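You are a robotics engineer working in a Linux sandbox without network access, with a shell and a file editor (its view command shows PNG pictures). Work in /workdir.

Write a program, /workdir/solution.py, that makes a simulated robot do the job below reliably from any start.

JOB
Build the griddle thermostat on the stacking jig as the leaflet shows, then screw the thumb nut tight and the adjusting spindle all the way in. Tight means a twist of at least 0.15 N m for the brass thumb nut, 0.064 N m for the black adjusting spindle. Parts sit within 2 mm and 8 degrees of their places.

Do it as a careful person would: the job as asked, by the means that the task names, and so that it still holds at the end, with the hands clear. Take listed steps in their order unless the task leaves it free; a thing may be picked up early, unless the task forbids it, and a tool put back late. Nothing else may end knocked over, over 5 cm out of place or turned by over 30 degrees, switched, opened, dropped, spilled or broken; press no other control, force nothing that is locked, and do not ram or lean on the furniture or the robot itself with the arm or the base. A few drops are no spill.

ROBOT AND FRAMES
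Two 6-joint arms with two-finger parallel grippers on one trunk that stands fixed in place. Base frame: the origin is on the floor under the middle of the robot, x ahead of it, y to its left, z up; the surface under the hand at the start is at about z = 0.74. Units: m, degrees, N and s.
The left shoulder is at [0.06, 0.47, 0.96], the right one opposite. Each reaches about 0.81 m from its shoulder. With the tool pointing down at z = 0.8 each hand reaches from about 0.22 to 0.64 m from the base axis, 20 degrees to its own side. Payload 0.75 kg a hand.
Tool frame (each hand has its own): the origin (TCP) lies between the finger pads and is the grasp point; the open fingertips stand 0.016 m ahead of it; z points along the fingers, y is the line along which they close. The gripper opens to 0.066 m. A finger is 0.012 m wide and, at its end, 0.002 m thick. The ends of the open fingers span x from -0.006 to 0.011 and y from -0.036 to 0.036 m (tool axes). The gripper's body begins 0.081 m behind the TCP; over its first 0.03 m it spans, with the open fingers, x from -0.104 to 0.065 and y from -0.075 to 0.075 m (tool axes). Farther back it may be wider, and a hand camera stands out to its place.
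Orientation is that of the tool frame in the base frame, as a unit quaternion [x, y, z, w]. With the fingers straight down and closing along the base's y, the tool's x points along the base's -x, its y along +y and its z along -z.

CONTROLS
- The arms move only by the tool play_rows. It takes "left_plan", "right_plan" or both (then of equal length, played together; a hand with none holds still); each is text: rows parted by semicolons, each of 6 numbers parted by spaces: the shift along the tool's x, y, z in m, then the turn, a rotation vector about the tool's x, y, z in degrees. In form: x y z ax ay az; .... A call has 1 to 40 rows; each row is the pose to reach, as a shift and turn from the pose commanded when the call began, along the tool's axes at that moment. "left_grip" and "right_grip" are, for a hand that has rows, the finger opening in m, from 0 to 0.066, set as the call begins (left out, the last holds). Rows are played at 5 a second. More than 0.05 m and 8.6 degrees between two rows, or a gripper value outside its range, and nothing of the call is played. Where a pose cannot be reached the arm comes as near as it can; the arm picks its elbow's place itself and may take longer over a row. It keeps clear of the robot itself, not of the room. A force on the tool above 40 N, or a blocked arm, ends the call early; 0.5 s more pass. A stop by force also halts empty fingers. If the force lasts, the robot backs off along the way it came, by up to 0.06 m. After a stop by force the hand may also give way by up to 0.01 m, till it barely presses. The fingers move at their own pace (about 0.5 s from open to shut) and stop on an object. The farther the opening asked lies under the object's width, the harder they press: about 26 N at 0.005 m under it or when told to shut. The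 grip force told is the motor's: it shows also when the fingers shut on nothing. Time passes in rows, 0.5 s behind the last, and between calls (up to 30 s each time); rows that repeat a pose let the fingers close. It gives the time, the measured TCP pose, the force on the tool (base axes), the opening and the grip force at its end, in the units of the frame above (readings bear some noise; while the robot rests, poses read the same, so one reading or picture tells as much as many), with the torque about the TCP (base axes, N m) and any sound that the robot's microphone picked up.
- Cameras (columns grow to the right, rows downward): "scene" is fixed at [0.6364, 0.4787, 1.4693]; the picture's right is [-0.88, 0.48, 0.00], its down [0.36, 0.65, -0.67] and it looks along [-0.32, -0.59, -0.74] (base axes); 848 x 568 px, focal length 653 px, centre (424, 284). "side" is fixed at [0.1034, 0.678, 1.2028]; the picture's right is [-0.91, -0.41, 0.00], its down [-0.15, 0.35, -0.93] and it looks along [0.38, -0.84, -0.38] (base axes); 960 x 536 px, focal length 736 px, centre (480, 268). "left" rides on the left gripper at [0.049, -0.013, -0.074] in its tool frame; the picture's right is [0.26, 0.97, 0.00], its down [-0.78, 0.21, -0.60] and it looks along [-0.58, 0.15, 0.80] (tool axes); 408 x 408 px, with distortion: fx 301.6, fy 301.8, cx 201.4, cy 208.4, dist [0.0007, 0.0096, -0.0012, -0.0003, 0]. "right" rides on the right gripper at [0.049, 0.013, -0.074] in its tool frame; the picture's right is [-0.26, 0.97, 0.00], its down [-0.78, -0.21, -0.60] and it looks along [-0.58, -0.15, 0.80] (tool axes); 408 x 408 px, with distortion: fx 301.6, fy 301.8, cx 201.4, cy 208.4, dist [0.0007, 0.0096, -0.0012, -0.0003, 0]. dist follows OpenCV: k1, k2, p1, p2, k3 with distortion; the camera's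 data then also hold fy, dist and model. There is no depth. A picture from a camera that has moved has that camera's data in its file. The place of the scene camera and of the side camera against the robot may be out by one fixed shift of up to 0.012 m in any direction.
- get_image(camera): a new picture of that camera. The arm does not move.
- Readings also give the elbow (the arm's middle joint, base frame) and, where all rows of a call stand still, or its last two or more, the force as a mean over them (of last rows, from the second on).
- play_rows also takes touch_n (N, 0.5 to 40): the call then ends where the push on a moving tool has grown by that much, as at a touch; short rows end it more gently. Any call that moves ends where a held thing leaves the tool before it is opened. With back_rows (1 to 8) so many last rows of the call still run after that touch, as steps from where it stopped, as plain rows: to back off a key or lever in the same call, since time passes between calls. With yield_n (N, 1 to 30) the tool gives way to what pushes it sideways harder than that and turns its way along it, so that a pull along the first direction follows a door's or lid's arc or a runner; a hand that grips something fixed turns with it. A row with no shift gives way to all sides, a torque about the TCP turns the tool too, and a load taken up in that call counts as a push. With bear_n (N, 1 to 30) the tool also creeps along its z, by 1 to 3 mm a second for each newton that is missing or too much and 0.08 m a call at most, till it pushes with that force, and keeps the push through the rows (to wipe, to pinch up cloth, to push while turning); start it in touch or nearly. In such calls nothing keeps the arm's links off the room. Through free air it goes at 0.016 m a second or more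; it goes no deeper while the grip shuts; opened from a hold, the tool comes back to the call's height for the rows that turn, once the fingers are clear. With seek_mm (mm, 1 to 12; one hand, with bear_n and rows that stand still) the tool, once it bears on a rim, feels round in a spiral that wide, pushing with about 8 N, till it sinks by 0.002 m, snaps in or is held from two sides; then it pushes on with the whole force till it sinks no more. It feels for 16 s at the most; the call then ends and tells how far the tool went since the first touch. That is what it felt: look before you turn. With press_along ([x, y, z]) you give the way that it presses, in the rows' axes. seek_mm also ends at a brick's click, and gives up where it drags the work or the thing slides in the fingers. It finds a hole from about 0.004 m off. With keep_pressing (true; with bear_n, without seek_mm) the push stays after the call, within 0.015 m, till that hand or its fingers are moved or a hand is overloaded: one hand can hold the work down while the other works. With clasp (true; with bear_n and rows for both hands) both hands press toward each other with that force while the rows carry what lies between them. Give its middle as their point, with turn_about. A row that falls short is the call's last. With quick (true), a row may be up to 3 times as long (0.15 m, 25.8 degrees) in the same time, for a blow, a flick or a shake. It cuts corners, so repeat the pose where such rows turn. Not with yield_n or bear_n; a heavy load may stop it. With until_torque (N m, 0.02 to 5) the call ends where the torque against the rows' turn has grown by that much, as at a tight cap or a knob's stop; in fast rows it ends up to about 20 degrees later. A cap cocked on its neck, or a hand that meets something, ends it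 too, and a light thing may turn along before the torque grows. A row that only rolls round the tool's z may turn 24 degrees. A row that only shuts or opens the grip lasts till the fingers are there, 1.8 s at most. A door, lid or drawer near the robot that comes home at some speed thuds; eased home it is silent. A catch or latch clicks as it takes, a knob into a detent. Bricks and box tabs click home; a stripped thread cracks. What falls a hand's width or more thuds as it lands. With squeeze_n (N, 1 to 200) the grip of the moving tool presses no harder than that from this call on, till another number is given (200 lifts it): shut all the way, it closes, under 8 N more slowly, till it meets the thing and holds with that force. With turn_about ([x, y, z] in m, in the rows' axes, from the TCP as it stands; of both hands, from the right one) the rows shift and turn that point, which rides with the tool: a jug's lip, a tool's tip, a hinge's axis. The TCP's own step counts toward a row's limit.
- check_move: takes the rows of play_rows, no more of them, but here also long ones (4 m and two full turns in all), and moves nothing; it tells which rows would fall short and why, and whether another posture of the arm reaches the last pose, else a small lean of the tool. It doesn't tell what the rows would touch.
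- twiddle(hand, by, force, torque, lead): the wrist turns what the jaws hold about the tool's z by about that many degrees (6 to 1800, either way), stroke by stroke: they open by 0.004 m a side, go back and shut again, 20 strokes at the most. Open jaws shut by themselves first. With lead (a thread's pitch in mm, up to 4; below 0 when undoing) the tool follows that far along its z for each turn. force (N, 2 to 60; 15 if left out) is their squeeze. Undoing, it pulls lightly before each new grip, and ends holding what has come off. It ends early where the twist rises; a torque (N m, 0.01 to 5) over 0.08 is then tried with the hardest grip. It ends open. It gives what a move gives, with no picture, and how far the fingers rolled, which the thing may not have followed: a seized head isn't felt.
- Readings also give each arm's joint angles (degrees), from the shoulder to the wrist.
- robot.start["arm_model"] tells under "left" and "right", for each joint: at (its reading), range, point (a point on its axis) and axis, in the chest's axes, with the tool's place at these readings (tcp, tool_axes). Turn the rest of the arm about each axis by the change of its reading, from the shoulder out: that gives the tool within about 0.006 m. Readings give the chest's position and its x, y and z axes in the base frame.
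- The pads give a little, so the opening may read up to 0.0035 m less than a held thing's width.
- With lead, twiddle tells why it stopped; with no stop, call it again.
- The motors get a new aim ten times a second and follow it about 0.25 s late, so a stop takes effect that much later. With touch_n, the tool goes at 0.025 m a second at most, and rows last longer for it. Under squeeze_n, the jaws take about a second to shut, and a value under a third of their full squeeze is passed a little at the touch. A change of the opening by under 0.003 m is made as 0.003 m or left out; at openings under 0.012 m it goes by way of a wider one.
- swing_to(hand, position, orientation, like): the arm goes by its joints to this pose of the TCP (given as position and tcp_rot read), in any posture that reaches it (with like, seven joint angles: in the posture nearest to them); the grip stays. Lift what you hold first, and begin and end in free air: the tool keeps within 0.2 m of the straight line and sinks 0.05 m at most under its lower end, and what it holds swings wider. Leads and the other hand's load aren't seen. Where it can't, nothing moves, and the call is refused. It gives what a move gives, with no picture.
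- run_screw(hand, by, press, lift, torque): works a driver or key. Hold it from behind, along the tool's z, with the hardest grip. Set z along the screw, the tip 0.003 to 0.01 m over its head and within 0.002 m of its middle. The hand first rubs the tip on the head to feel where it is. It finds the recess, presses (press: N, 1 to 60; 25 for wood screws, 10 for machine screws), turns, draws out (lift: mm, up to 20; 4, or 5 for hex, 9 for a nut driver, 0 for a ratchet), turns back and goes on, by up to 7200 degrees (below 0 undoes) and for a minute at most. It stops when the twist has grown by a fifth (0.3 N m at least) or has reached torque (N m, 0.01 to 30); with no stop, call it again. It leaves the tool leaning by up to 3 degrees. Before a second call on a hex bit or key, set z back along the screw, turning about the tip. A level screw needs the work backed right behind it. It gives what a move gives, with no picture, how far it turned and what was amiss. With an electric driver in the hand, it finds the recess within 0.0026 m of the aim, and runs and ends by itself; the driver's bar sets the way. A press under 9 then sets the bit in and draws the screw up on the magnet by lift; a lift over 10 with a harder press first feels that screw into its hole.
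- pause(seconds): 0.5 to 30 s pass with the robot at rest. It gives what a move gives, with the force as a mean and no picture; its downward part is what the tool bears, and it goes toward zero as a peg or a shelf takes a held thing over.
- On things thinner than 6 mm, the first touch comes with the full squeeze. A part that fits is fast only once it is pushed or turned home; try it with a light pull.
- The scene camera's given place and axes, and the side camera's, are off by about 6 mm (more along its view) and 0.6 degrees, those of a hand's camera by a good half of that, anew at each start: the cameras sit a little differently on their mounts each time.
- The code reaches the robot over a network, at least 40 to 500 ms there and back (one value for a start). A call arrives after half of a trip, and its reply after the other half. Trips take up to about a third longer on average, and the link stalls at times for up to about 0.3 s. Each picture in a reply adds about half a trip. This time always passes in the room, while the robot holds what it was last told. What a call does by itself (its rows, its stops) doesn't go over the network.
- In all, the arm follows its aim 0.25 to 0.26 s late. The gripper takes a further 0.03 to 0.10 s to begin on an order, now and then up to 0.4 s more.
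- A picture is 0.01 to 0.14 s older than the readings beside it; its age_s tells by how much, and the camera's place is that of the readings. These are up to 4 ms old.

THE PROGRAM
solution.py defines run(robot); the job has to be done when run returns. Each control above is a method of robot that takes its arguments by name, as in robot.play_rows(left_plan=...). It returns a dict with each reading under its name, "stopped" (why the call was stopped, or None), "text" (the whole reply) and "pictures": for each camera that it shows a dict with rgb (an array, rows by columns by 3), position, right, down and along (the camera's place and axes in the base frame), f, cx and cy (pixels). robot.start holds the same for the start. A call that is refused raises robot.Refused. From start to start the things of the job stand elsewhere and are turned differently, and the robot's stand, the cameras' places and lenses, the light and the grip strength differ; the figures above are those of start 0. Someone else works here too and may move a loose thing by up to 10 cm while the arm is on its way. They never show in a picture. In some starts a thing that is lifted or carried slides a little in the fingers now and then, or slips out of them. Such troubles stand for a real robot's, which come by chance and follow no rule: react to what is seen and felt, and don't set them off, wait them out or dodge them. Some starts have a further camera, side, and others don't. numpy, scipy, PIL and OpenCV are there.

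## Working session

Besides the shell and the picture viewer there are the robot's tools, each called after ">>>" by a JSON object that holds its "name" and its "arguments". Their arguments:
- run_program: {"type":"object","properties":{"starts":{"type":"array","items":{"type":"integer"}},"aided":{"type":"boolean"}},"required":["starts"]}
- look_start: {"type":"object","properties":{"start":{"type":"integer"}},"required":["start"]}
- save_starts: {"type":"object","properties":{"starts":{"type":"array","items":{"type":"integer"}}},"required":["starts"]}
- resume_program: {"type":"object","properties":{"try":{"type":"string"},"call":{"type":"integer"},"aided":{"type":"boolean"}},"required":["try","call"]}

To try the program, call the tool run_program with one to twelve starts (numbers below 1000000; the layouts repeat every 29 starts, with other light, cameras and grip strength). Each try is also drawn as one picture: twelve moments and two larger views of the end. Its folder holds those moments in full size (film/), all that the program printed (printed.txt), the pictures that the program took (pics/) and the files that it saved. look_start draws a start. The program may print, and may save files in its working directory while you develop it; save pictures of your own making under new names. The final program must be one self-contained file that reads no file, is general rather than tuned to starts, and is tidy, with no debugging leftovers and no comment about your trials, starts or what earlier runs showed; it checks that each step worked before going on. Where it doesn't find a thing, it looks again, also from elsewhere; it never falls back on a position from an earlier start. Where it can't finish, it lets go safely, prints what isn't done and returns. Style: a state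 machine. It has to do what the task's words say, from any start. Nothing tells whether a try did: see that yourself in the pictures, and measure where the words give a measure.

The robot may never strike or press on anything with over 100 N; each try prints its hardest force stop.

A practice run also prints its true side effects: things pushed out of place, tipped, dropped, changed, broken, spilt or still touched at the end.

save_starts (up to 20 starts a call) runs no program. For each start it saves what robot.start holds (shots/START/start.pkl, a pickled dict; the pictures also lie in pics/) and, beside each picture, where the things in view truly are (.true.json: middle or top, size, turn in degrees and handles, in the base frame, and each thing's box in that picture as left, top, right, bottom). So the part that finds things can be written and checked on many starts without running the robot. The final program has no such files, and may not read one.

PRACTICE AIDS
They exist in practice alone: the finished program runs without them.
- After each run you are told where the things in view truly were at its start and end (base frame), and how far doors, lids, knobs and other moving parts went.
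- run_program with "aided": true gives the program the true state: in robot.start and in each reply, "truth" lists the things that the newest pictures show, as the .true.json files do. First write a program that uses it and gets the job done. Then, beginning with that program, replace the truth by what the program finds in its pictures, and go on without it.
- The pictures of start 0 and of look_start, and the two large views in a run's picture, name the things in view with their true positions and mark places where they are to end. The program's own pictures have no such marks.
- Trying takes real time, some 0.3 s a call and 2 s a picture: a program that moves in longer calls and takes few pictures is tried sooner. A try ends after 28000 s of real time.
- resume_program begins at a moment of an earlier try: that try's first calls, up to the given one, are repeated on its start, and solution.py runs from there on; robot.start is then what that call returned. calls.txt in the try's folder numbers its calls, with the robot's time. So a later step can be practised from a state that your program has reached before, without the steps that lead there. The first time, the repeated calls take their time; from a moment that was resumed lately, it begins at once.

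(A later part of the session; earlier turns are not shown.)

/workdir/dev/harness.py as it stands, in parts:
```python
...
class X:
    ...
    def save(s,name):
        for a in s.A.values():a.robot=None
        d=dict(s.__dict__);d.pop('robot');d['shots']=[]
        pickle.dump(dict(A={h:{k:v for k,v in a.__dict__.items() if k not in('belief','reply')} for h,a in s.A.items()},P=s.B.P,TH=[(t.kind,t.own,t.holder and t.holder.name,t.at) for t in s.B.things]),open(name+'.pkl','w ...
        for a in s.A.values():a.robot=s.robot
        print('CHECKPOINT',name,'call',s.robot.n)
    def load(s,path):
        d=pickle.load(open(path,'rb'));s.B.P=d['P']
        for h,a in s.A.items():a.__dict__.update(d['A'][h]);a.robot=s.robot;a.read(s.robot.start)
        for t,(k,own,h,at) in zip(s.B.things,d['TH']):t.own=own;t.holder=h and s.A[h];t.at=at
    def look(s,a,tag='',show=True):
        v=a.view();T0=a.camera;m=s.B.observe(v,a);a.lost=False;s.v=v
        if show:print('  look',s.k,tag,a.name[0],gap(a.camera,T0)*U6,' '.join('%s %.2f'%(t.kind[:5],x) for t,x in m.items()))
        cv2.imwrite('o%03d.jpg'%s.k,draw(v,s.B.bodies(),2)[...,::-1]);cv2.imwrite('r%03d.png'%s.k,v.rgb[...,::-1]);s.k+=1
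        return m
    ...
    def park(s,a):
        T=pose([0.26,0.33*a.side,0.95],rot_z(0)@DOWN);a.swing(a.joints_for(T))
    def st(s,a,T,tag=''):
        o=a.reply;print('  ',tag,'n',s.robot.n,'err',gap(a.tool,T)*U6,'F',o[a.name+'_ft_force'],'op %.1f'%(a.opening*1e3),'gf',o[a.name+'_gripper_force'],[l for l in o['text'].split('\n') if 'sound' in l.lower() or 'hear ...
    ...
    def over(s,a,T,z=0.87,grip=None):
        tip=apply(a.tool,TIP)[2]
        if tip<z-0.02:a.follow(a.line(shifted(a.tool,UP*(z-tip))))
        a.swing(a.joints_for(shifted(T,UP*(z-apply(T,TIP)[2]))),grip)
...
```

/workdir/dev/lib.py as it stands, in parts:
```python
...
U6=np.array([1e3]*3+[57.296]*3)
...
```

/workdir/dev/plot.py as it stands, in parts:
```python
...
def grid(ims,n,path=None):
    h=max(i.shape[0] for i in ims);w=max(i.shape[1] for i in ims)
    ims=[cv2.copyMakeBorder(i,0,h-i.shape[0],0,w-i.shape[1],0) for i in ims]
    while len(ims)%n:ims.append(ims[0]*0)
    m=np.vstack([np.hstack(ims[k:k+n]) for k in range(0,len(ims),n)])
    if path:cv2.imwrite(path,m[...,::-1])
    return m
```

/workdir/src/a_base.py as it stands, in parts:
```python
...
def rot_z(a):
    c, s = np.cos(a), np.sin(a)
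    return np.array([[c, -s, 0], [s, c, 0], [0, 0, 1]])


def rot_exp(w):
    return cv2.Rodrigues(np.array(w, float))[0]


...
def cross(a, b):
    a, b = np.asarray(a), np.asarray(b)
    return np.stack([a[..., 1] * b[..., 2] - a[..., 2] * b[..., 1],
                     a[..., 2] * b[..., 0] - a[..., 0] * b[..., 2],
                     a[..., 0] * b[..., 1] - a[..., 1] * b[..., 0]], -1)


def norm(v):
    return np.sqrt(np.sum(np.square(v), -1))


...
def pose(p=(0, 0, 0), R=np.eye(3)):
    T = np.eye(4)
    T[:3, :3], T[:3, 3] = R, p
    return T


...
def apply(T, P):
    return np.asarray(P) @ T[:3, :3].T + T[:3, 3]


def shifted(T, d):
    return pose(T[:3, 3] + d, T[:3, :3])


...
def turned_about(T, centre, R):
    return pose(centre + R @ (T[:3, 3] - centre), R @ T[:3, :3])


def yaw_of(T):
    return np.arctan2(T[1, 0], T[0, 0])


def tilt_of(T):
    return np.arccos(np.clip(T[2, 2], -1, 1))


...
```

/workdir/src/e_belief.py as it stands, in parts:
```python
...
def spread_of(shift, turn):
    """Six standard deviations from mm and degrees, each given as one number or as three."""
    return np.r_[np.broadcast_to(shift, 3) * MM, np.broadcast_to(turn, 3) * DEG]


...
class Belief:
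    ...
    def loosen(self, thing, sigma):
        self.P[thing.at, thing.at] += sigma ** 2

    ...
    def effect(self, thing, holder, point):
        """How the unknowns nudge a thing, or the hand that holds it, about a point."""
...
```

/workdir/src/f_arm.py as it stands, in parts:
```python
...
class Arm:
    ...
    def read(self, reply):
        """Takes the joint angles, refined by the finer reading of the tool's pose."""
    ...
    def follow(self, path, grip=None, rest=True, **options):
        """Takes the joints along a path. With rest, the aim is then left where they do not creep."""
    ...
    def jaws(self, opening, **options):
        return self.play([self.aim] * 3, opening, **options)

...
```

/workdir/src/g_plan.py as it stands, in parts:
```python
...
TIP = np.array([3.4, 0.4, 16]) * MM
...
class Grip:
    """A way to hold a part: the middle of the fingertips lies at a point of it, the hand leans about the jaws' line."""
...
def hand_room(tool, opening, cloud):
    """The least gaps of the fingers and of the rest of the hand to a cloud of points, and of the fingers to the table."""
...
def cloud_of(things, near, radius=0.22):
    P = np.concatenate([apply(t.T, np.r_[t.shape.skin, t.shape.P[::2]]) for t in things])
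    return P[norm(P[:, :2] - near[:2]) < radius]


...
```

>>> {"name": "run_program", "arguments": {"starts": [0]}}

```text
start 0: the program ran to its end; ended at 255 s after 146 calls; force stops 0; side effects: none; picture: runs/013_start0/film.png
truly, at the start (base frame, m): stud bracket middle [0.36, -0.109, 0.762], turned -14.0 degrees; grey bimetal strip middle [0.43, 0.177, 0.762], turned -90.0 degrees; brown ceramic tube middle [0.395, -0.013, 0.753], turned -175.0 degrees; white ceramic ring middle [0.549, -0.11, 0.744], turned 30.0 degrees; brass contact spring middle [0.472, 0.184, 0.762], turned -90.0 degrees; white ceramic ring middle [0.366, -0.159, 0.744], turned 169.0 degrees; copper contact spring middle [0.319, 0.043, 0.746], turned 100.0 degrees; white ceramic ring middle [0.384, -0.309, 0.744], turned -8.0 degrees; steel top bridge middle [0.456, -0.235, 0.763], turned -88.0 degrees; brass thumb nut middle [0.587, -0.242, 0.746], turned -34.0 degrees; black adjusting spindle middle [0.528, 0.043, 0.749], turned 97.0 degrees; leaflet middle [0.712, 0.025, 0.873], turned -89.0 degrees
truly, at the end (base frame, m): stud bracket middle [0.36, -0.109, 0.762], turned -14.0 degrees; grey bimetal strip middle [0.43, 0.177, 0.762], turned -90.0 degrees; brown ceramic tube middle [0.395, -0.013, 0.753], turned -175.0 degrees; white ceramic ring middle [0.549, -0.11, 0.744], turned 30.0 degrees; brass contact spring middle [0.472, 0.184, 0.762], turned -90.0 degrees; white ceramic ring middle [0.366, -0.159, 0.744], turned 169.0 degrees; copper contact spring middle [0.319, 0.043, 0.746], turned 100.0 degrees; white ceramic ring middle [0.384, -0.309, 0.744], turned -8.0 degrees; steel top bridge middle [0.456, -0.235, 0.763], turned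 -88.0 degrees; brass thumb nut middle [0.587, -0.242, 0.746], turned -34.0 degrees; black adjusting spindle middle [0.528, 0.043, 0.749], turned 97.0 degrees; leaflet middle [0.712, 0.025, 0.873], turned -89.0 degrees
plain sd [0.84 0.55 0.23 0.09 0.22 0.17] mean [12.69 -3.03 13.23  0.14  2.1  -0.26] [12.38  2.3  13.25 -0.05  2.04  0.11]
tiny sd [0.71 0.33 0.14 0.07 0.21 0.09] mean [11.84 -2.7  12.74  0.1   1.89 -0.19] [12.28  2.65 12.79  0.    2.03  0.11]
small sd [0.74 0.28 0.2  0.12 0.19 0.09] mean [11.98 -2.74 12.25  0.16  1.99 -0.31] [11.55  2.63 12.2  -0.1   1.92  0.06]
many sd [0.48 0.65 0.27 0.1  0.14 0.16] mean [12.1  -3.03 11.88  0.26  2.11 -0.22] [11.46  2.78 12.11 -0.2   1.92 -0.01]
touch sd [0.61 0.42 0.14 0.14 0.17 0.13] mean [11.46 -2.34 11.73  0.18  1.92 -0.21] [11.06  2.34 11.87 -0.1   1.83  0.04]
yield sd [0.35 0.35 0.19 0.14 0.11 0.16] mean [11.26 -2.61 11.72  0.14  1.86 -0.24] [11.37  2.1  11.86 -0.08  1.91  0.09]
quick sd [0.52 0.84 0.18 0.11 0.18 0.06] mean [11.37 -2.81 11.64  0.15  1.91 -0.36] [11.34  2.31 11.79 -0.07  1.87 -0.01]
torque sd [0.36 0.45 0.08 0.1  0.12 0.15] mean [11.06 -3.   11.77  0.21  1.81 -0.11] [11.3   2.08 11.85 -0.02  1.89  0.18]
about sd [0.49 0.61 0.21 0.11 0.15 0.13] mean [11.86 -2.55 12.07  0.18  1.86 -0.23] [11.54  2.29 12.39 -0.01  1.76  0.09]
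swing sd [0.55 0.34 0.19 0.06 0.14 0.08] mean [12.16 -3.15 11.9   0.09  1.99 -0.31] [12.21  2.99 11.91  0.02  2.03  0.03]
one sd [0.51 0.53 0.11 0.07 0.16 0.1 ] mean [11.44 -3.07 11.53  0.12  1.87 -0.27] [11.54  3.32 11.7  -0.06  1.89  0.1 ]
[[-2.75  1.89 -3.23  2.03 -2.08  2.99 -2.95  1.69 -3.56  2.91 -3.58  2.3 ]
 [ 0.14 -0.02  0.02 -0.07  0.06 -0.04  0.32 -0.15  0.08 -0.05  0.21  0.05]
 [ 2.48  2.38  2.21  1.83  1.85  2.03  2.15  1.85  1.91  1.97  2.03  2.2 ]
 [-0.38 -0.07 -0.34 -0.05 -0.39 -0.09 -0.16  0.39 -0.11  0.26 -0.18  0.22]]
t: 254.0
left_position: [0.326, 0.136, 0.994]
left_tcp_rot: [0.001, 1.0, 0.01, -0.009]
left_ft_force: [1.1, 0.4, 0.4]
left_torque: [0.03, -0.02, 0.02]
left_opening: 0.066
left_gripper_force: 0.1
left_joint angles: [51.4, 15.0, 0.0, 82.8, 0.1, 83.7, 51.2]
left_elbow: [0.1439, 0.3641, 1.2339]
right_position: [0.4668, -0.0261, 0.8725]
right_tcp_rot: [-0.388, 0.896, 0.085, 0.198]
right_ft_force: [-0.6, -0.2, -1.1]
right_torque: [0.0, 0.01, -0.07]
right_opening: 0.066
right_gripper_force: 0.1
right_joint angles: [47.6, 39.2, 0.0, 70.6, -0.6, 45.4, 1.0]
right_elbow: [0.219, -0.2959, 1.1549]
right joints allow a turn about the tool's z of: [170.0, -170.0]
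chest position: [-0.0001, -0.0003, 0.9601]
chest axes: [[1.0, 0.0, 0.0], [0.0, 1.0, 0.0], [0.0, 0.0, 1.0]]
```

```bash
cd /workdir && cat $(ls -d runs/* | tail -1)/printed.txt
```

```text
plain sd [0.84 0.55 0.23 0.09 0.22 0.17] mean [12.69 -3.03 13.23  0.14  2.1  -0.26] [12.38  2.3  13.25 -0.05  2.04  0.11]
tiny sd [0.71 0.33 0.14 0.07 0.21 0.09] mean [11.84 -2.7  12.74  0.1   1.89 -0.19] [12.28  2.65 12.79  0.    2.03  0.11]
small sd [0.74 0.28 0.2  0.12 0.19 0.09] mean [11.98 -2.74 12.25  0.16  1.99 -0.31] [11.55  2.63 12.2  -0.1   1.92  0.06]
many sd [0.48 0.65 0.27 0.1  0.14 0.16] mean [12.1  -3.03 11.88  0.26  2.11 -0.22] [11.46  2.78 12.11 -0.2   1.92 -0.01]
touch sd [0.61 0.42 0.14 0.14 0.17 0.13] mean [11.46 -2.34 11.73  0.18  1.92 -0.21] [11.06  2.34 11.87 -0.1   1.83  0.04]
yield sd [0.35 0.35 0.19 0.14 0.11 0.16] mean [11.26 -2.61 11.72  0.14  1.86 -0.24] [11.37  2.1  11.86 -0.08  1.91  0.09]
quick sd [0.52 0.84 0.18 0.11 0.18 0.06] mean [11.37 -2.81 11.64  0.15  1.91 -0.36] [11.34  2.31 11.79 -0.07  1.87 -0.01]
torque sd [0.36 0.45 0.08 0.1  0.12 0.15] mean [11.06 -3.   11.77  0.21  1.81 -0.11] [11.3   2.08 11.85 -0.02  1.89  0.18]
about sd [0.49 0.61 0.21 0.11 0.15 0.13] mean [11.86 -2.55 12.07  0.18  1.86 -0.23] [11.54  2.29 12.39 -0.01  1.76  0.09]
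swing sd [0.55 0.34 0.19 0.06 0.14 0.08] mean [12.16 -3.15 11.9   0.09  1.99 -0.31] [12.21  2.99 11.91  0.02  2.03  0.03]
one sd [0.51 0.53 0.11 0.07 0.16 0.1 ] mean [11.44 -3.07 11.53  0.12  1.87 -0.27] [11.54  3.32 11.7  -0.06  1.89  0.1 ]
[[-2.75  1.89 -3.23  2.03 -2.08  2.99 -2.95  1.69 -3.56  2.91 -3.58  2.3 ]
 [ 0.14 -0.02  0.02 -0.07  0.06 -0.04  0.32 -0.15  0.08 -0.05  0.21  0.05]
 [ 2.48  2.38  2.21  1.83  1.85  2.03  2.15  1.85  1.91  1.97  2.03  2.2 ]
 [-0.38 -0.07 -0.34 -0.05 -0.39 -0.09 -0.16  0.39 -0.11  0.26 -0.18  0.22]]
t: 254.0
left_position: [0.326, 0.136, 0.994]
left_tcp_rot: [0.001, 1.0, 0.01, -0.009]
left_ft_force: [1.1, 0.4, 0.4]
left_torque: [0.03, -0.02, 0.02]
left_opening: 0.066
left_gripper_force: 0.1
left_joint angles: [51.4, 15.0, 0.0, 82.8, 0.1, 83.7, 51.2]
left_elbow: [0.1439, 0.3641, 1.2339]
right_position: [0.4668, -0.0261, 0.8725]
right_tcp_rot: [-0.388, 0.896, 0.085, 0.198]
right_ft_force: [-0.6, -0.2, -1.1]
right_torque: [0.0, 0.01, -0.07]
right_opening: 0.066
right_gripper_force: 0.1
right_joint angles: [47.6, 39.2, 0.0, 70.6, -0.6, 45.4, 1.0]
right_elbow: [0.219, -0.2959, 1.1549]
right joints allow a turn about the tool's z of: [170.0, -170.0]
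chest position: [-0.0001, -0.0003, 0.9601]
chest axes: [[1.0, 0.0, 0.0], [0.0, 1.0, 0.0], [0.0, 0.0, 1.0]]
```

```bash
cd /workdir
cat >> src/g_plan.py <<'E'


LEANS = [s * a for a in (0, 8, 14, 20, 25, 30, 35, 40) for s in (1, -1)][1:]


def grips_across(points, turns, width, worth=0.0):
    return [Grip(p, turn, lean, width, worth + (1.0 if lean > 0 else 0) - abs(lean) / 12)
            for p in points for turn in turns for lean in LEANS]


def edge_grips(places, z):
    return [g for x, worth in places for lift, loss in ((0, 0), (1.2, 2))
            for g in grips_across([(x, 0, z + lift)], (0, 180), 16, worth - loss)]


GRIPS = {
    'bracket': grips_across([(0, 0, 20)], range(0, 360, 15), 6),
    'bimetal': edge_grips(((11, -0.5), (14, 0), (17, -0.5)), -0.8),
    'brass': edge_grips(((11, -0.5), (14, 0), (17, -0.5)), -0.8),
    'copper': edge_grips(((11, -0.5), (14, 0), (17, -0.5), (21, -1.5)), -0.8),
    'bridge': edge_grips(((13, 0), (17, 0), (22, -0.5), (27, -1.5)), -0.3),
    'tube': grips_across([(0, 0, 14)], [0], 11.8),
    'ring': grips_across([(0, 0, 3.2)], [0], 22),
    'nut': grips_across([(0, 0, 6)], [0], 23.6),
    'spindle': grips_across([(0, 0, 28)], [0], 25),
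}
ROUND = ('tube', 'ring', 'nut', 'spindle')


def like_poses(kind, T):
    """The poses in which a part looks the same as at T."""
    return [T @ pose(R=rot_z(a * DEG)) for a in range(0, 360, 10)] if kind in ROUND else [T]


def rate(arm, tool, opening, cloud, floor=-np.inf):
    """How well the hand can come down to this pose: 0 at best, None if it cannot."""
    ease = min(arm.ease(tool), arm.ease(shifted(tool, 0.07 * UP)))
    score = min(ease - 14, 0) * 0.6
    if ease < 4 or score <= floor:
        return None
    fingers, rest, table = np.min([hand_room(shifted(tool, h * MM * UP), opening, cloud) for h in (2, 14)], 0) / MM
    if fingers < 0.8 or rest < 6 or table < 1.9:
        return None
    return score + min(fingers - 4, 0) * 1.5 + min(rest - 20, 0) * 0.4


def best_pose(arm, grip, poses, opening, cloud):
    best = -np.inf, None
    for T in poses:
        score = rate(arm, T @ grip.T, opening, cloud, best[0])
        if score is not None and score > best[0]:
            best = score, T
    return best


def choose_grip(arms, part, goal, things):
    """The best arm and grip that take the part from where it lies to the goal."""
    others = [t for t in things if t is not part]
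    here, there = cloud_of(others, part.T[:3, 3]), cloud_of(others, goal[:3, 3])
    best = -np.inf, None
    for grip in sorted(GRIPS[part.kind], key=lambda g: -g.worth):
        for arm in arms:
            if grip.worth <= best[0]:
                break
            end, to = best_pose(arm, grip, like_poses(part.kind, goal), grip.width + 6 * MM, there)
            if grip.worth + end > best[0]:
                begin, start = best_pose(arm, grip, like_poses(part.kind, part.T), grip.width + 9 * MM, here)
                best = max(best, (grip.worth + begin + end, (arm, grip, start, to)), key=lambda b: b[0])
    return best
E
cat >> dev/harness.py <<'E'
    def take(s,a,th,g,start,**kw):
        if th.kind in ROUND:s.B.put(th,start,spread_of((1,1,.15),(.2,.2,.01)) if tilt_of(start)<.1 else spread_of(1,2))
        goal=lambda h:shifted(th.T@g.T,UP*h)
        s.over(a,goal(0),grip=g.width+0.009)
        for h in(0.04,0.014):
            s.to(a,goal(h),'pre');s.look(a,'pre')
        s.to(a,goal(0.004),'near',step=0.004)
        for i in range(3):
            s.to(a,goal(-0.0003),'at',step=0.002);e=gap(a.tool,goal(0))
            if norm(e[:2])<1.2*MM and -1.5*MM<e[2]<0.7*MM:break
        a.jaws(0,**kw);s.st(a,goal(0),'closed')
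        own=inv(a.tool)@th.T;c=apply(own,np.array(g.point)*MM);own[1,3]-=c[1]-TIP[1]
        s.B.put(th,own,spread_of((1,.5,1),(3,4,2)),holder=a)
        s.to(a,shifted(a.tool,UP*0.03),'lift',step=0.006);s.look(a,'held');print('   in hand moved',gap(th.own,own)*U6,'vs plan',gap(th.own,inv(g.T))*U6)
    def stack(s,th,z,mouth,arms=None):
        br=s.TH['bracket'][0];t0=time.time()
        axis=lambda:pose(br.T[:3,3]*[1,1,0]+UP*(s.jig.T[2,3]+z*MM),rot_z(yaw_of(br.T)))
        sc,(a,g,start,to)=choose_grip(arms or list(s.A.values()),th,axis(),s.B.things);S=inv(axis())@to
        print('==',th.kind,a.name,'score %.1f'%sc,g.point,g.turn,g.lean,'%.1fs'%(time.time()-t0))
        for b in s.A.values():
            if b is not a and abs(b.tool[1,3])<0.28:s.park(b)
        s.take(a,th,g,start)
        def goal(h):
            T=shifted(axis()@S,UP*h*MM)
            if th.kind in ROUND:
                tool=T@g.T;now=tool@th.own;w=cross(now[:3,2],UP);tool=turned_about(tool,now[:3,3],rot_exp(w));return shifted(tool,T[:3,3]-now[:3,3])
            return T@inv(th.own)
        def pe(tag):
            e=gap(th.T,axis()@S)*U6;print('     ',tag,'part',e,'tilt %.1f'%(tilt_of(th.T)/DEG));return e
        top=44-z
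        s.over(a,goal(0),0.85)
        for h in(top+25,top+8):
            s.to(a,goal(h),'hover',step=0.008);s.B.loosen(th,spread_of(.3,.5));s.look(a,'hover');pe('hover')
        m=mouth-z
        s.to(a,goal(m+3),'near',step=0.004);s.look(a,'near');pe('near')
        for i in range(5):
            s.to(a,goal(m-4-min(i,2)),'enter',step=0.002,rest=False);e=pe('enter')
            if e[2]<m-2:break
        s.B.loosen(th,spread_of(.5,2));s.look(a,'in');e=pe('in')
        for h in list(np.arange(m-14,3,-12))+[-1]:
            s.to(a,goal(h),'down',step=0.003,rest=False);e=pe('down')
        s.B.loosen(th,spread_of(.5,2));s.look(a,'seated');e=pe('seated')
        s.a,s.g,s.goal,s.pe=a,g,goal,pe
        if th.kind=='nut':return
        a.follow([a.q],grip=g.width+0.006);s.B.put(th,axis()@S,spread_of((.3,.3,.5),(.5,.5,.01 if th.kind in ROUND else 1.5)),on=br);s.B.loosen(br,spread_of((.3,.3,0),(0,0,.5)))
        s.to(a,shifted(a.tool,UP*(0.815-apply(a.tool,TIP)[2])),'up',step=0.008);s.look(a,'after');pe('after')
        pickle.dump(s.moves,open('moves.pkl','wb'))
E
cat > solution.py <<'E'
import sys
sys.path.insert(0,'/workdir/dev')
from harness import *
def run(robot):
    x=X(robot);x.load('/workdir/runs/012_start0/bracket.pkl');x.robot.n=54;TH=x.TH
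    for th,z,mouth in((TH['bimetal'][0],2.5,44),(TH['tube'][0],3.7,44),(TH['ring'][0],3.7,29.7),(TH['brass'][0],11.7,29.7)):
        x.stack(th,z,mouth);x.save(th.kind)
E
```

```text
(no output)
```

>>> {"name": "resume_program", "arguments": {"try": "012_start0", "call": 54}}

```text
start 0: the program ran to its end; ended at 317 s after 117 calls; force stops 0; side effects: none; picture: runs/014_start0/film.png
truly, at the start (base frame, m): stud bracket middle [0.36, -0.109, 0.762], turned -14.0 degrees; grey bimetal strip middle [0.43, 0.177, 0.762], turned -90.0 degrees; brown ceramic tube middle [0.395, -0.013, 0.753], turned -175.0 degrees; white ceramic ring middle [0.549, -0.11, 0.744], turned 30.0 degrees; brass contact spring middle [0.472, 0.184, 0.762], turned -90.0 degrees; white ceramic ring middle [0.366, -0.159, 0.744], turned 169.0 degrees; copper contact spring middle [0.319, 0.043, 0.746], turned 100.0 degrees; white ceramic ring middle [0.384, -0.309, 0.744], turned -8.0 degrees; steel top bridge middle [0.456, -0.235, 0.763], turned -88.0 degrees; brass thumb nut middle [0.587, -0.242, 0.746], turned -34.0 degrees; black adjusting spindle middle [0.528, 0.043, 0.749], turned 97.0 degrees; leaflet middle [0.712, 0.025, 0.873], turned -89.0 degrees
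truly, at the end (base frame, m): stud bracket middle [0.492, -0.025, 0.776], turned -90.0 degrees; grey bimetal strip middle [0.492, -0.03, 0.761], turned -90.0 degrees; brown ceramic tube middle [0.493, -0.01, 0.771], turned -162.0 degrees; white ceramic ring middle [0.492, -0.01, 0.762], turned 53.0 degrees; brass contact spring middle [0.487, -0.018, 0.782], turned -93.0 degrees; white ceramic ring middle [0.366, -0.159, 0.744], turned 169.0 degrees; copper contact spring middle [0.319, 0.043, 0.746], turned 100.0 degrees; white ceramic ring middle [0.384, -0.309, 0.744], turned -8.0 degrees; steel top bridge middle [0.456, -0.235, 0.763], turned -88.0 degrees; brass thumb nut middle [0.587, -0.242, 0.746], turned -34.0 degrees; black adjusting spindle middle [0.528, 0.043, 0.749], turned 97.0 degrees; leaflet middle [0.712, 0.025, 0.873], turned -89.0 degrees
15.1 gf 26.3 
  look 30 hover l [ 0.33 -0.66  0.    0.03 -0.11  0.05] jig 0.83 brack 0.56 bimet 0.49 tube 0.41 ring 0.83 brass 0.78 ring 0.69
      hover part [-0.7  -0.73 56.01 -0.6  -0.18 -0.42] tilt 0.6
   hover n 156 err [ 0.22  0.49  1.56 -0.1  -0.21 -0.16] F [4.6, -4.0, -1.0] op 15.1 gf 25.6 
  look 31 hover l [-0.21 -0.12 -0.03  0.05 -0.01  0.  ] jig 0.79 brack 0.60 tube 0.50 ring 0.77 brass 0.76
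      hover part [ 0.09  0.43 41.66 -0.37 -0.33 -0.18] tilt 0.5
   near n 158 err [-0.44 -0.04  1.04 -0.16  0.02 -0.51] F [-5.7, 6.1, 1.0] op 15.1 gf 25.9 
  look 32 near l [-0.14 -0.13  0.18  0.05 -0.02 -0.01] jig 0.73 brack 0.50 bimet 0.62 tube 0.51 ring 0.73 brass 0.74
      near part [-0.55 -0.15 22.15 -0.2  -0.12 -0.48] tilt 0.2
   enter n 160 err [ 1.78 -0.45  4.57 -0.27 -0.35  0.22] F [-9.4, 6.3, 5.1] op 14.9 gf 25.7 
      enter part [ 1.82 -0.49 18.55 -0.27 -0.35  0.22] tilt 0.4
   enter n 161 err [ 1.37 -1.12  5.33 -0.55 -0.35  0.  ] F [-3.6, 4.0, 5.1] op 14.9 gf 25.9 
      enter part [ 1.43 -1.21 18.29 -0.55 -0.35  0.  ] tilt 0.7
   enter n 162 err [ 1.97 -1.47  6.48 -0.53 -0.46  0.33] F [-3.7, 4.0, 5.6] op 14.9 gf 26.2 
      enter part [ 2.02 -1.55 18.44 -0.53 -0.46  0.33] tilt 0.7
   enter n 163 err [ 2.08 -1.56  6.58 -0.54 -0.7  -0.01] F [-1.2, 1.4, 5.4] op 14.9 gf 25.4 
      enter part [ 2.19 -1.65 18.54 -0.54 -0.7  -0.01] tilt 0.9
   enter n 164 err [ 1.88 -1.2   6.53 -0.57 -0.29  0.17] F [-2.7, 3.1, 6.2] op 14.9 gf 26.8 
      enter part [ 1.91 -1.3  18.48 -0.57 -0.29  0.17] tilt 0.6
  look 33 in l [ 0.15 -0.14 -0.01  0.01 -0.01  0.01] jig 0.78 brack 0.60 tube 0.53 ring 0.73 brass 0.76
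      in part [ 2.08 -1.41 18.46 -0.74 -0.17  0.09] tilt 0.8
   down n 166 err [ 3.22 -2.68 14.76 -1.31 -0.75 -0.13] F [-2.3, 5.1, 11.0] op 14.9 gf 26.2 
      down part [ 3.35 -2.9  18.67 -1.31 -0.75 -0.13] tilt 1.5
   down n 167 err [ 3.61 -3.   19.28 -1.31 -0.49  0.11] F [-15.0, 16.8, 17.3] op 15.1 gf 25.8 
      down part [ 3.68 -3.21 18.18 -1.31 -0.49  0.11] tilt 1.4
  look 34 seated l [-0.43  0.25 -0.07 -0.02  0.   -0.01] jig 0.79 brack 0.41 bimet 0.73 tube 0.36 ring 0.18 brass 0.77
      seated part [ 3.19 -2.83 17.98 -0.91 -0.78  0.32] tilt 1.2
   up n 170 err [ 0.96 -0.62  2.39 -0.01 -0.17 -0.08] F [3.2, -2.7, -0.8] op 22.1 gf 0.0 
  look 35 after l [ 0.15 -0.02 -0.12 -0.01 -0.02  0.01] jig 0.71 brack 0.59 bimet 0.52 tube 0.37 ring 0.62 brass 0.42 spind 0.77
      after part [-0.34  0.1   0.29 -0.13  0.05  0.57] tilt 0.1
CHECKPOINT brass call 171
```

```bash
cd /workdir && grep -v "hover\|pre \|pre$" runs/014_start0/printed.txt | head -95 | cut -c1-150; cd dev; python -c "
from plot import *
grid([cv2.imread('../runs/014_start0/o%03d.jpg'%k)[80:580,150:650,::-1] for k in(2,5,6,14,15,23,24,32,33)],3,'../v/a.png')"
```

```text
== bimetal left score -10.2 (14, 0, 0.3999999999999999) 180 35 0.5s
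   near n 61 err [ 0.22  0.56 -0.3   0.21 -0.06  0.23] F [-1.6, 2.0, -0.1] op 25.4 gf 0.0 
   at n 62 err [ 0.62  0.39  0.53  0.15 -0.2   0.28] F [-1.6, 0.4, 0.1] op 25.4 gf 0.0 
   closed n 63 err [ 0.63 -0.56  0.99 -0.2  -0.28  0.25] F [0.4, -0.9, -0.6] op 14.9 gf 25.9 
   lift n 64 err [ 0.41 -0.85  0.91 -0.24 -0.01 -0.06] F [1.0, -1.1, -0.4] op 14.9 gf 25.6 
  look 2 held l [-0.07  0.02  0.07 -0.03  0.05 -0.02] rack 0.85 bimet 0.83 brass 0.78
   in hand moved [ 0.82  0.01  0.66 -0.3   1.2   0.19] vs plan [-0.23 -0.05  1.1  -0.68  0.99  0.24]
   near n 72 err [-0.8   1.06  0.49  0.27  0.08 -0.36] F [-6.6, 5.4, -0.8] op 14.9 gf 26.3 
  look 5 near l [ 0.01  0.12 -0.02  0.   -0.    0.01] jig 0.79 brack 0.48 bimet 0.66 tube 0.81
      near part [-0.88  1.24 44.9   0.16 -0.01 -0.29] tilt 0.2
   enter n 74 err [ 0.46  0.67  0.12  0.17 -0.12  0.06] F [-8.8, 8.0, 2.3] op 14.9 gf 26.1 
      enter part [ 0.48  0.71 37.63  0.17 -0.12  0.06] tilt 0.2
  look 6 in l [-0.05 -0.07  0.04  0.01 -0.02 -0.  ] jig 0.78 brack 0.52 bimet 0.71 tube 0.82
      in part [ 0.48  0.63 37.63  0.23 -0.26  0.03] tilt 0.3
   down n 76 err [ 0.24 -0.67  1.67 -0.19 -0.25 -0.06] F [-3.2, 2.3, 1.7] op 14.9 gf 26.5 
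      down part [ 0.3  -0.71 29.16 -0.19 -0.25 -0.06] tilt 0.3
   down n 77 err [-0.16 -0.17  0.3  -0.01 -0.07 -0.03] F [-7.5, 6.1, 2.4] op 14.9 gf 25.8 
      down part [-0.14 -0.18 15.8  -0.01 -0.07 -0.03] tilt 0.1
   down n 78 err [ 0.21 -0.8   2.05 -0.17 -0.28  0.01] F [-5.1, 4.1, 2.1] op 14.9 gf 25.8 
      down part [ 0.27 -0.83  5.55 -0.17 -0.28  0.01] tilt 0.3
   down n 79 err [ 0.11 -0.97  3.36 -0.26 -0.29 -0.04] F [-6.8, 6.1, 4.0] op 14.9 gf 25.9 
      down part [ 0.17 -1.03  2.35 -0.26 -0.29 -0.04] tilt 0.4
  look 7 seated l [ 0.03  0.18  0.05 -0.02 -0.01 -0.  ] jig 0.76 brack 0.48 bimet 0.73
      seated part [ 0.13 -0.91  2.06 -0.53 -0.55  0.05] tilt 0.8
   up n 82 err [-0.92  0.5   1.64  0.07 -0.   -0.21] F [-3.0, 2.5, -0.2] op 22.1 gf 0.1 
  look 8 after l [ 0.09  0.2  -0.09 -0.02 -0.02  0.01] jig 0.75 rack 0.81 brack 0.57 bimet 0.61 tube 0.84 spind 0.88
      after part [ 0.13 -0.28  0.04 -0.2  -0.09 -0.17] tilt 0.2
CHECKPOINT bimetal call 83
== tube right score -1.1 (0, 0, 14) 0 25 0.2s
   near n 91 err [ 0.19  0.32 -2.17  0.09 -0.07 -0.05] F [2.2, 5.2, -2.2] op 20.4 gf 0.0 
   at n 92 err [-0.61  0.61 -0.84  0.17  0.2  -0.03] F [1.1, 2.9, -1.5] op 20.4 gf 0.1 
   closed n 93 err [ 0.41  0.53 -0.37  0.02 -0.18  0.25] F [1.0, 1.8, -1.9] op 10.8 gf 25.8 
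   lift n 94 err [ 1.13  0.39  0.49 -0.   -0.2   0.01] F [2.8, 4.2, -1.4] op 10.8 gf 25.4 
  look 11 held r [ 0.02  0.03  0.02  0.   -0.    0.02] jig 0.66 tube 0.74 coppe 0.66
   in hand moved [ 0.8   0.05 -0.26  0.13 -0.35 -0.21] vs plan [ 0.45  0.05 -0.8   0.01 -0.53  0.01]
   near n 102 err [-0.3  -0.24 -0.71  0.13 -0.24 -0.11] F [5.9, 6.0, -2.1] op 10.8 gf 26.0 
  look 14 near r [ 0.04  0.03  0.   -0.02  0.   -0.02] jig 0.82 rack 0.84 brack 0.46 bimet 0.70 tube 0.69 spind 0.55
      near part [-0.24 -0.16 42.65  0.19 -0.03  0.08] tilt 0.2
   enter n 104 err [ 0.17  0.12  0.18  0.02 -0.03 -0.09] F [-5.7, -7.3, 1.2] op 10.8 gf 26.6 
      enter part [ 0.18  0.11 36.49  0.02 -0.03  0.13] tilt 0.0
  look 15 in r [-0.06  0.   -0.05  0.01 -0.01 -0.01] jig 0.81 brack 0.48 bimet 0.69 tube 0.68 spind 0.54
      in part [-0.14  0.31 36.47  0.34  0.61  0.13] tilt 0.7
   down n 106 err [-0.39 -0.51 -2.25  0.04  0.19 -0.14] F [1.8, 2.3, 1.5] op 10.8 gf 26.0 
      down part [-0.46 -0.52 24.02  0.04  0.19  0.11] tilt 0.2
   down n 107 err [-1.64 -0.1  -1.59 -0.5   0.26  0.17] F [-3.4, -5.5, 2.6] op 10.8 gf 25.7 
      down part [-1.77 -0.3  12.64 -0.5   0.27  0.42] tilt 0.6
   down n 108 err [-1.3   0.2   1.29 -0.34  0.03  0.15] F [-6.1, -7.4, 6.3] op 10.8 gf 26.5 
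      down part [-1.33  0.07  0.27 -0.34  0.03  0.39] tilt 0.3
  look 16 seated r [ 0.17 -0.11 -0.11 -0.02  0.03  0.02] jig 0.67 brack 0.34 bimet 0.40 tube 0.69 spind 0.55
      seated part [-1.45  0.13  0.41  0.2   0.63  0.47] tilt 0.7
   up n 111 err [ 0.56  0.58  1.9   0.27 -0.2   0.13] F [3.5, 4.0, -1.1] op 17.8 gf 0.1 
  look 17 after r [-0.03  0.29 -0.08  0.01  0.03  0.02] jig 0.82 rack 0.74 brack 0.52 bimet 0.65 tube 0.70 spind 0.56
      after part [ 0.26 -0.08  0.08  0.16 -0.15  0.45] tilt 0.2
CHECKPOINT tube call 112
== ring right score -5.1 (0, 0, 3.2) 0 25 0.9s
   near n 120 err [ 0.07 -0.03 -0.17 -0.04  0.18  0.2 ] F [0.1, -0.6, -1.1] op 30.7 gf 0.1 
   at n 121 err [ 0.37  0.29 -0.34  0.09  0.    0.04] F [-1.6, -0.7, -0.1] op 30.7 gf 0.1 
   closed n 122 err [-0.42 -0.24 -0.58 -0.14  0.11  0.29] F [-2.1, -1.2, 0.4] op 20.4 gf 25.6 
   lift n 123 err [ 0.28  0.25  3.1   0.09 -0.23  0.14] F [-0.6, -0.8, 0.2] op 20.4 gf 25.7 
  look 20 held r [ 0.04 -0.09  0.11 -0.01  0.01 -0.02] jig 0.70 tray 0.65 brack 0.73 bimet 0.50 ring 0.75
   in hand moved [-0.36 -0.06  0.34  0.48  0.12  0.09] vs plan [ 0.27 -0.06 -0.04  0.31  0.29  0.33]
   near n 131 err [ 0.12  0.74  1.9   0.06 -0.12  0.33] F [-5.7, -4.9, 0.1] op 20.4 gf 26.0 
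  look 23 near r [-0.16  0.01  0.19  0.01 -0.    0.01] jig 0.74 brack 0.54 bimet 0.62 tube 0.65 ring 0.75 spind 0.57
      near part [-0.06  0.79 31.07  0.28  0.05  0.5 ] tilt 0.3
   enter n 133 err [ 0.71 -0.6  -0.4  -0.07 -0.1   0.  ] F [0.3, 0.8, 1.6] op 20.4 gf 25.9 
      enter part [ 0.74 -0.62 21.59 -0.07 -0.1   0.18] tilt 0.1
  look 24 in r [ 0.07  0.14 -0.02  0.02  0.    0.01] jig 0.76 brack 0.55 bimet 0.61 tube 0.35 ring 0.77 spind 0.53
      in part [ 0.8  -0.44 21.57  0.47  0.08  0.18] tilt 0.5
   down n 135 err [ 1.77  1.28  2.57  0.29 -0.43  0.15] F [-4.6, -4.0, 1.7] op 20.4 gf 26.2 
      down part [ 1.87  1.36 14.63  0.29 -0.43  0.32] tilt 0.5
   down n 136 err [-0.56  0.48  1.    0.24  0.1   0.05] F [-8.1, -7.1, 5.5] op 20.4 gf 25.5 
      down part [-0.6   0.55  0.04  0.24  0.1   0.22] tilt 0.3
  look 25 seated r [ 0.17 -0.38  0.03  0.02  0.    0.01] jig 0.64 brack 0.33 bimet 0.46 tube 0.32 ring 0.65
      seated part [-0.49  0.16 -0.01 -0.17  0.24  0.63] tilt 0.3
   up n 139 err [ 0.39  0.67  1.63  0.13 -0.13  0.02] F [-1.5, -1.0, -0.7] op 28.3 gf 0.0 
  look 26 after r [-0.25 -0.15  0.07  0.01 -0.01 -0.01] jig 0.71 tray 0.72 brack 0.56 bimet 0.52 tube 0.29 ring 0.85 spind 0.57
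      after part [-0.19  0.15  0.05 -0.11 -0.01 -0.96] tilt 0.1
CHECKPOINT ring call 140
== brass left score -7.6 (17, 0, -0.8) 180 40 0.6s
   near n 147 err [ 0.59 -0.09 -0.41  0.11 -0.06  0.05] F [4.1, -0.2, -1.9] op 25.0 gf 0.0 
   at n 148 err [ 0.06  0.16  0.11  0.18 -0.17 -0.06] F [-1.1, 0.4, -0.7] op 25.0 gf 0.1 
   closed n 149 err [-0.04  0.14  0.12  0.17 -0.15 -0.12] F [-0.4, 1.5, -0.5] op 15.6 gf 26.0 
   lift n 150 err [-1.16  0.03  0.79 -0.1   0.15 -0.17] F [-2.7, 0.4, -1.7] op 15.6 gf 26.0 
  look 29 held l [ 0.04  0.21  0.01 -0.01 -0.02  0.  ] rack 0.85 brass 0.78
   in hand moved [ 0.2  -0.44 -0.07 -1.43  0.32 -0.01] vs plan [ 0.25 -0.4   0.14 -1.46  0.49 -0.21]
   near n 158 err [-0.44 -0.04  1.04 -0.16  0.02 -0.51] F [-5.7, 6.1, 1.0] op 15.1 gf 25.9 
  look 32 near l [-0.14 -0.13  0.18  0.05 -0.02 -0.01] jig 0.73 brack 0.50 bimet 0.62 tube 0.51 ring 0.73 brass 0.74
      near part [-0.55 -0.15 22.15 -0.2  -0.12 -0.48] tilt 0.2
   enter n 160 err [ 1.78 -0.45  4.57 -0.27 -0.35  0.22] F [-9.4, 6.3, 5.1] op 14.9 gf 25.7 
      enter part [ 1.82 -0.49 18.55 -0.27 -0.35  0.22] tilt 0.4
   enter n 161 err [ 1.37 -1.12  5.33 -0.55 -0.35  0.  ] F [-3.6, 4.0, 5.1] op 14.9 gf 25.9 
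      enter part [ 1.43 -1.21 18.29 -0.55 -0.35  0.  ] tilt 0.7
   enter n 162 err [ 1.97 -1.47  6.48 -0.53 -0.46  0.33] F [-3.7, 4.0, 5.6] op 14.9 gf 26.2 
      enter part [ 2.02 -1.55 18.44 -0.53 -0.46  0.33] tilt 0.7
   enter n 163 err [ 2.08 -1.56  6.58 -0.54 -0.7  -0.01] F [-1.2, 1.4, 5.4] op 14.9 gf 25.4 
```

View /workdir/v/a.png

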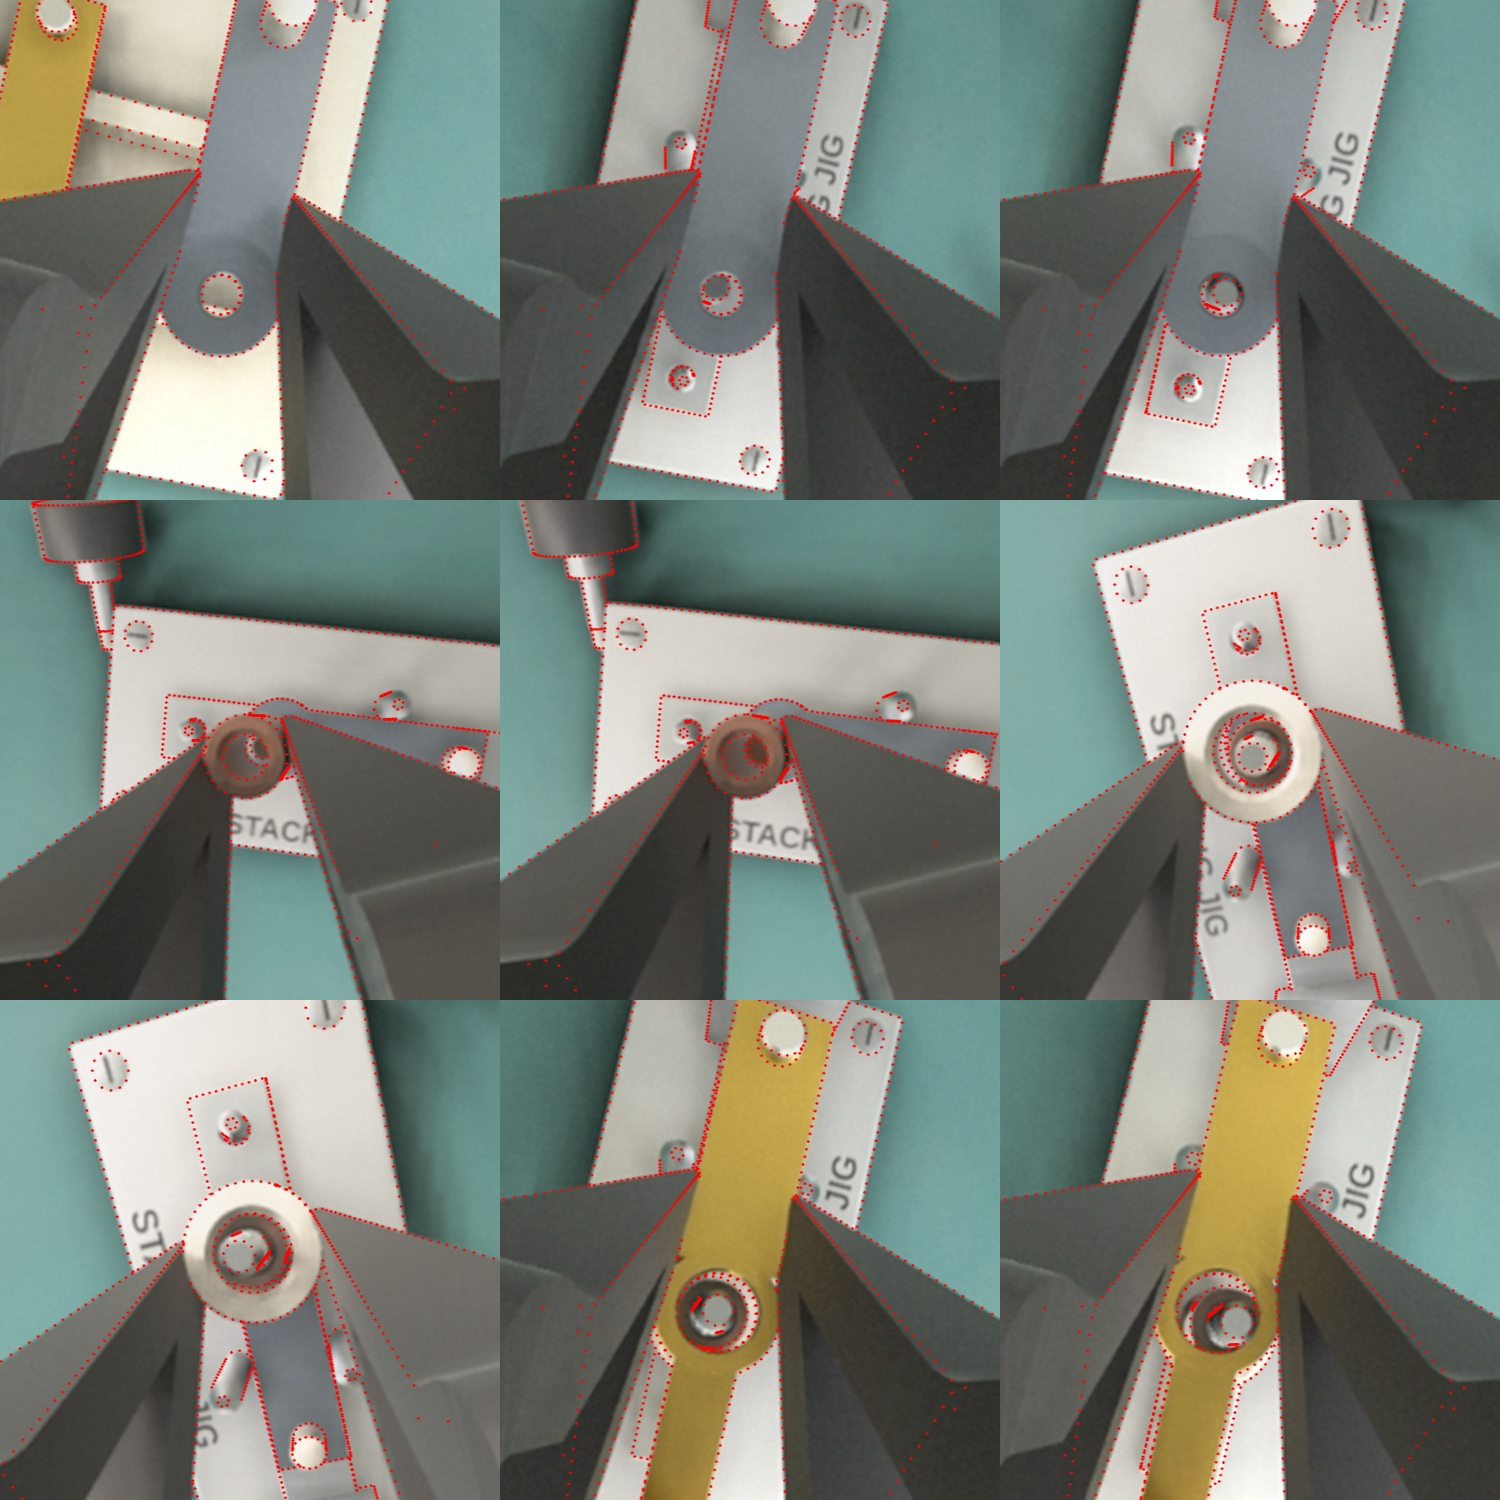

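```bash
cd /workdir && python - <<'E'
p='dev/harness.py';s=open(p).read()
a=s.index("        s.to(a,goal(m+3),'near'");b=s.index("        s.B.loosen(th,spread_of(.5,2));s.look(a,'in')")
s=s[:a]+"""        s.enter(a,th,lambda h:goal(m+h),lambda:apply(axis(),UP*m*MM),pe)
"""+s[b:]
s+='''    def enter(s,a,th,goal,mouth,pe,depth=4.5):
        for attempt in range(8):
            s.to(a,goal(3),'near',step=0.004)
            if attempt%2==0:s.look(a,'near')
            for k in range(5):
                p=th.T[:3,3];J=a.effect(p)[:3,[0,1,4]];d=np.linalg.solve(J,mouth()-p);miss=(J[:,[0,2]]@d[[0,2]]);h=(p-mouth())[2]
                ms=np.abs(d[[0,2]])*norm(J.T[[0,2]]);print('       miss',ms*1e3,'h %.1f'%(h*1e3))
                if (ms<0.45*MM).all() and h>0.3*MM:break
                q=a.q.copy();q[[0,4]]+=d[[0,2]]*(ms>0.3*MM)
                if h+miss[2]<0.8*MM:q[1]+=(2.5*MM-h-miss[2])/J[2,1]
                q0=a.q;a.follow([q]);s.moves.append((a.name,q0,q,a.q,a.aim,'trim'))
            q=a.q.copy();q[1]+=(mouth()[2]-depth*MM-th.T[2,3])/J[2,1]
            a.follow(np.linspace(a.q,q,5)[1:],rest=False);e=(th.T[:3,3]-mouth())*1e3;print('     ENTER',attempt,e,a.reply[a.name+'_ft_force'])
            if e[2]<-1.7:return True
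'''
open(p,'w').write(s)
E
cat > solution.py <<'E'
import sys
sys.path.insert(0,'/workdir/dev')
from harness import *
def run(robot):
    x=X(robot);x.load('/workdir/runs/014_start0/ring.pkl');x.robot.n=140;TH=x.TH
    for k,(th,z,mouth) in enumerate(((TH['brass'][0],11.7,29.7),(TH['ring'][1],12.8,29.7),(TH['copper'][0],20.8,29.7),(TH['ring'][2],21.9,29.7),(TH['bridge'][0],30.1,44))):
        x.stack(th,z,mouth);x.save('s%d'%k)
E
```

```text
(no output)
```

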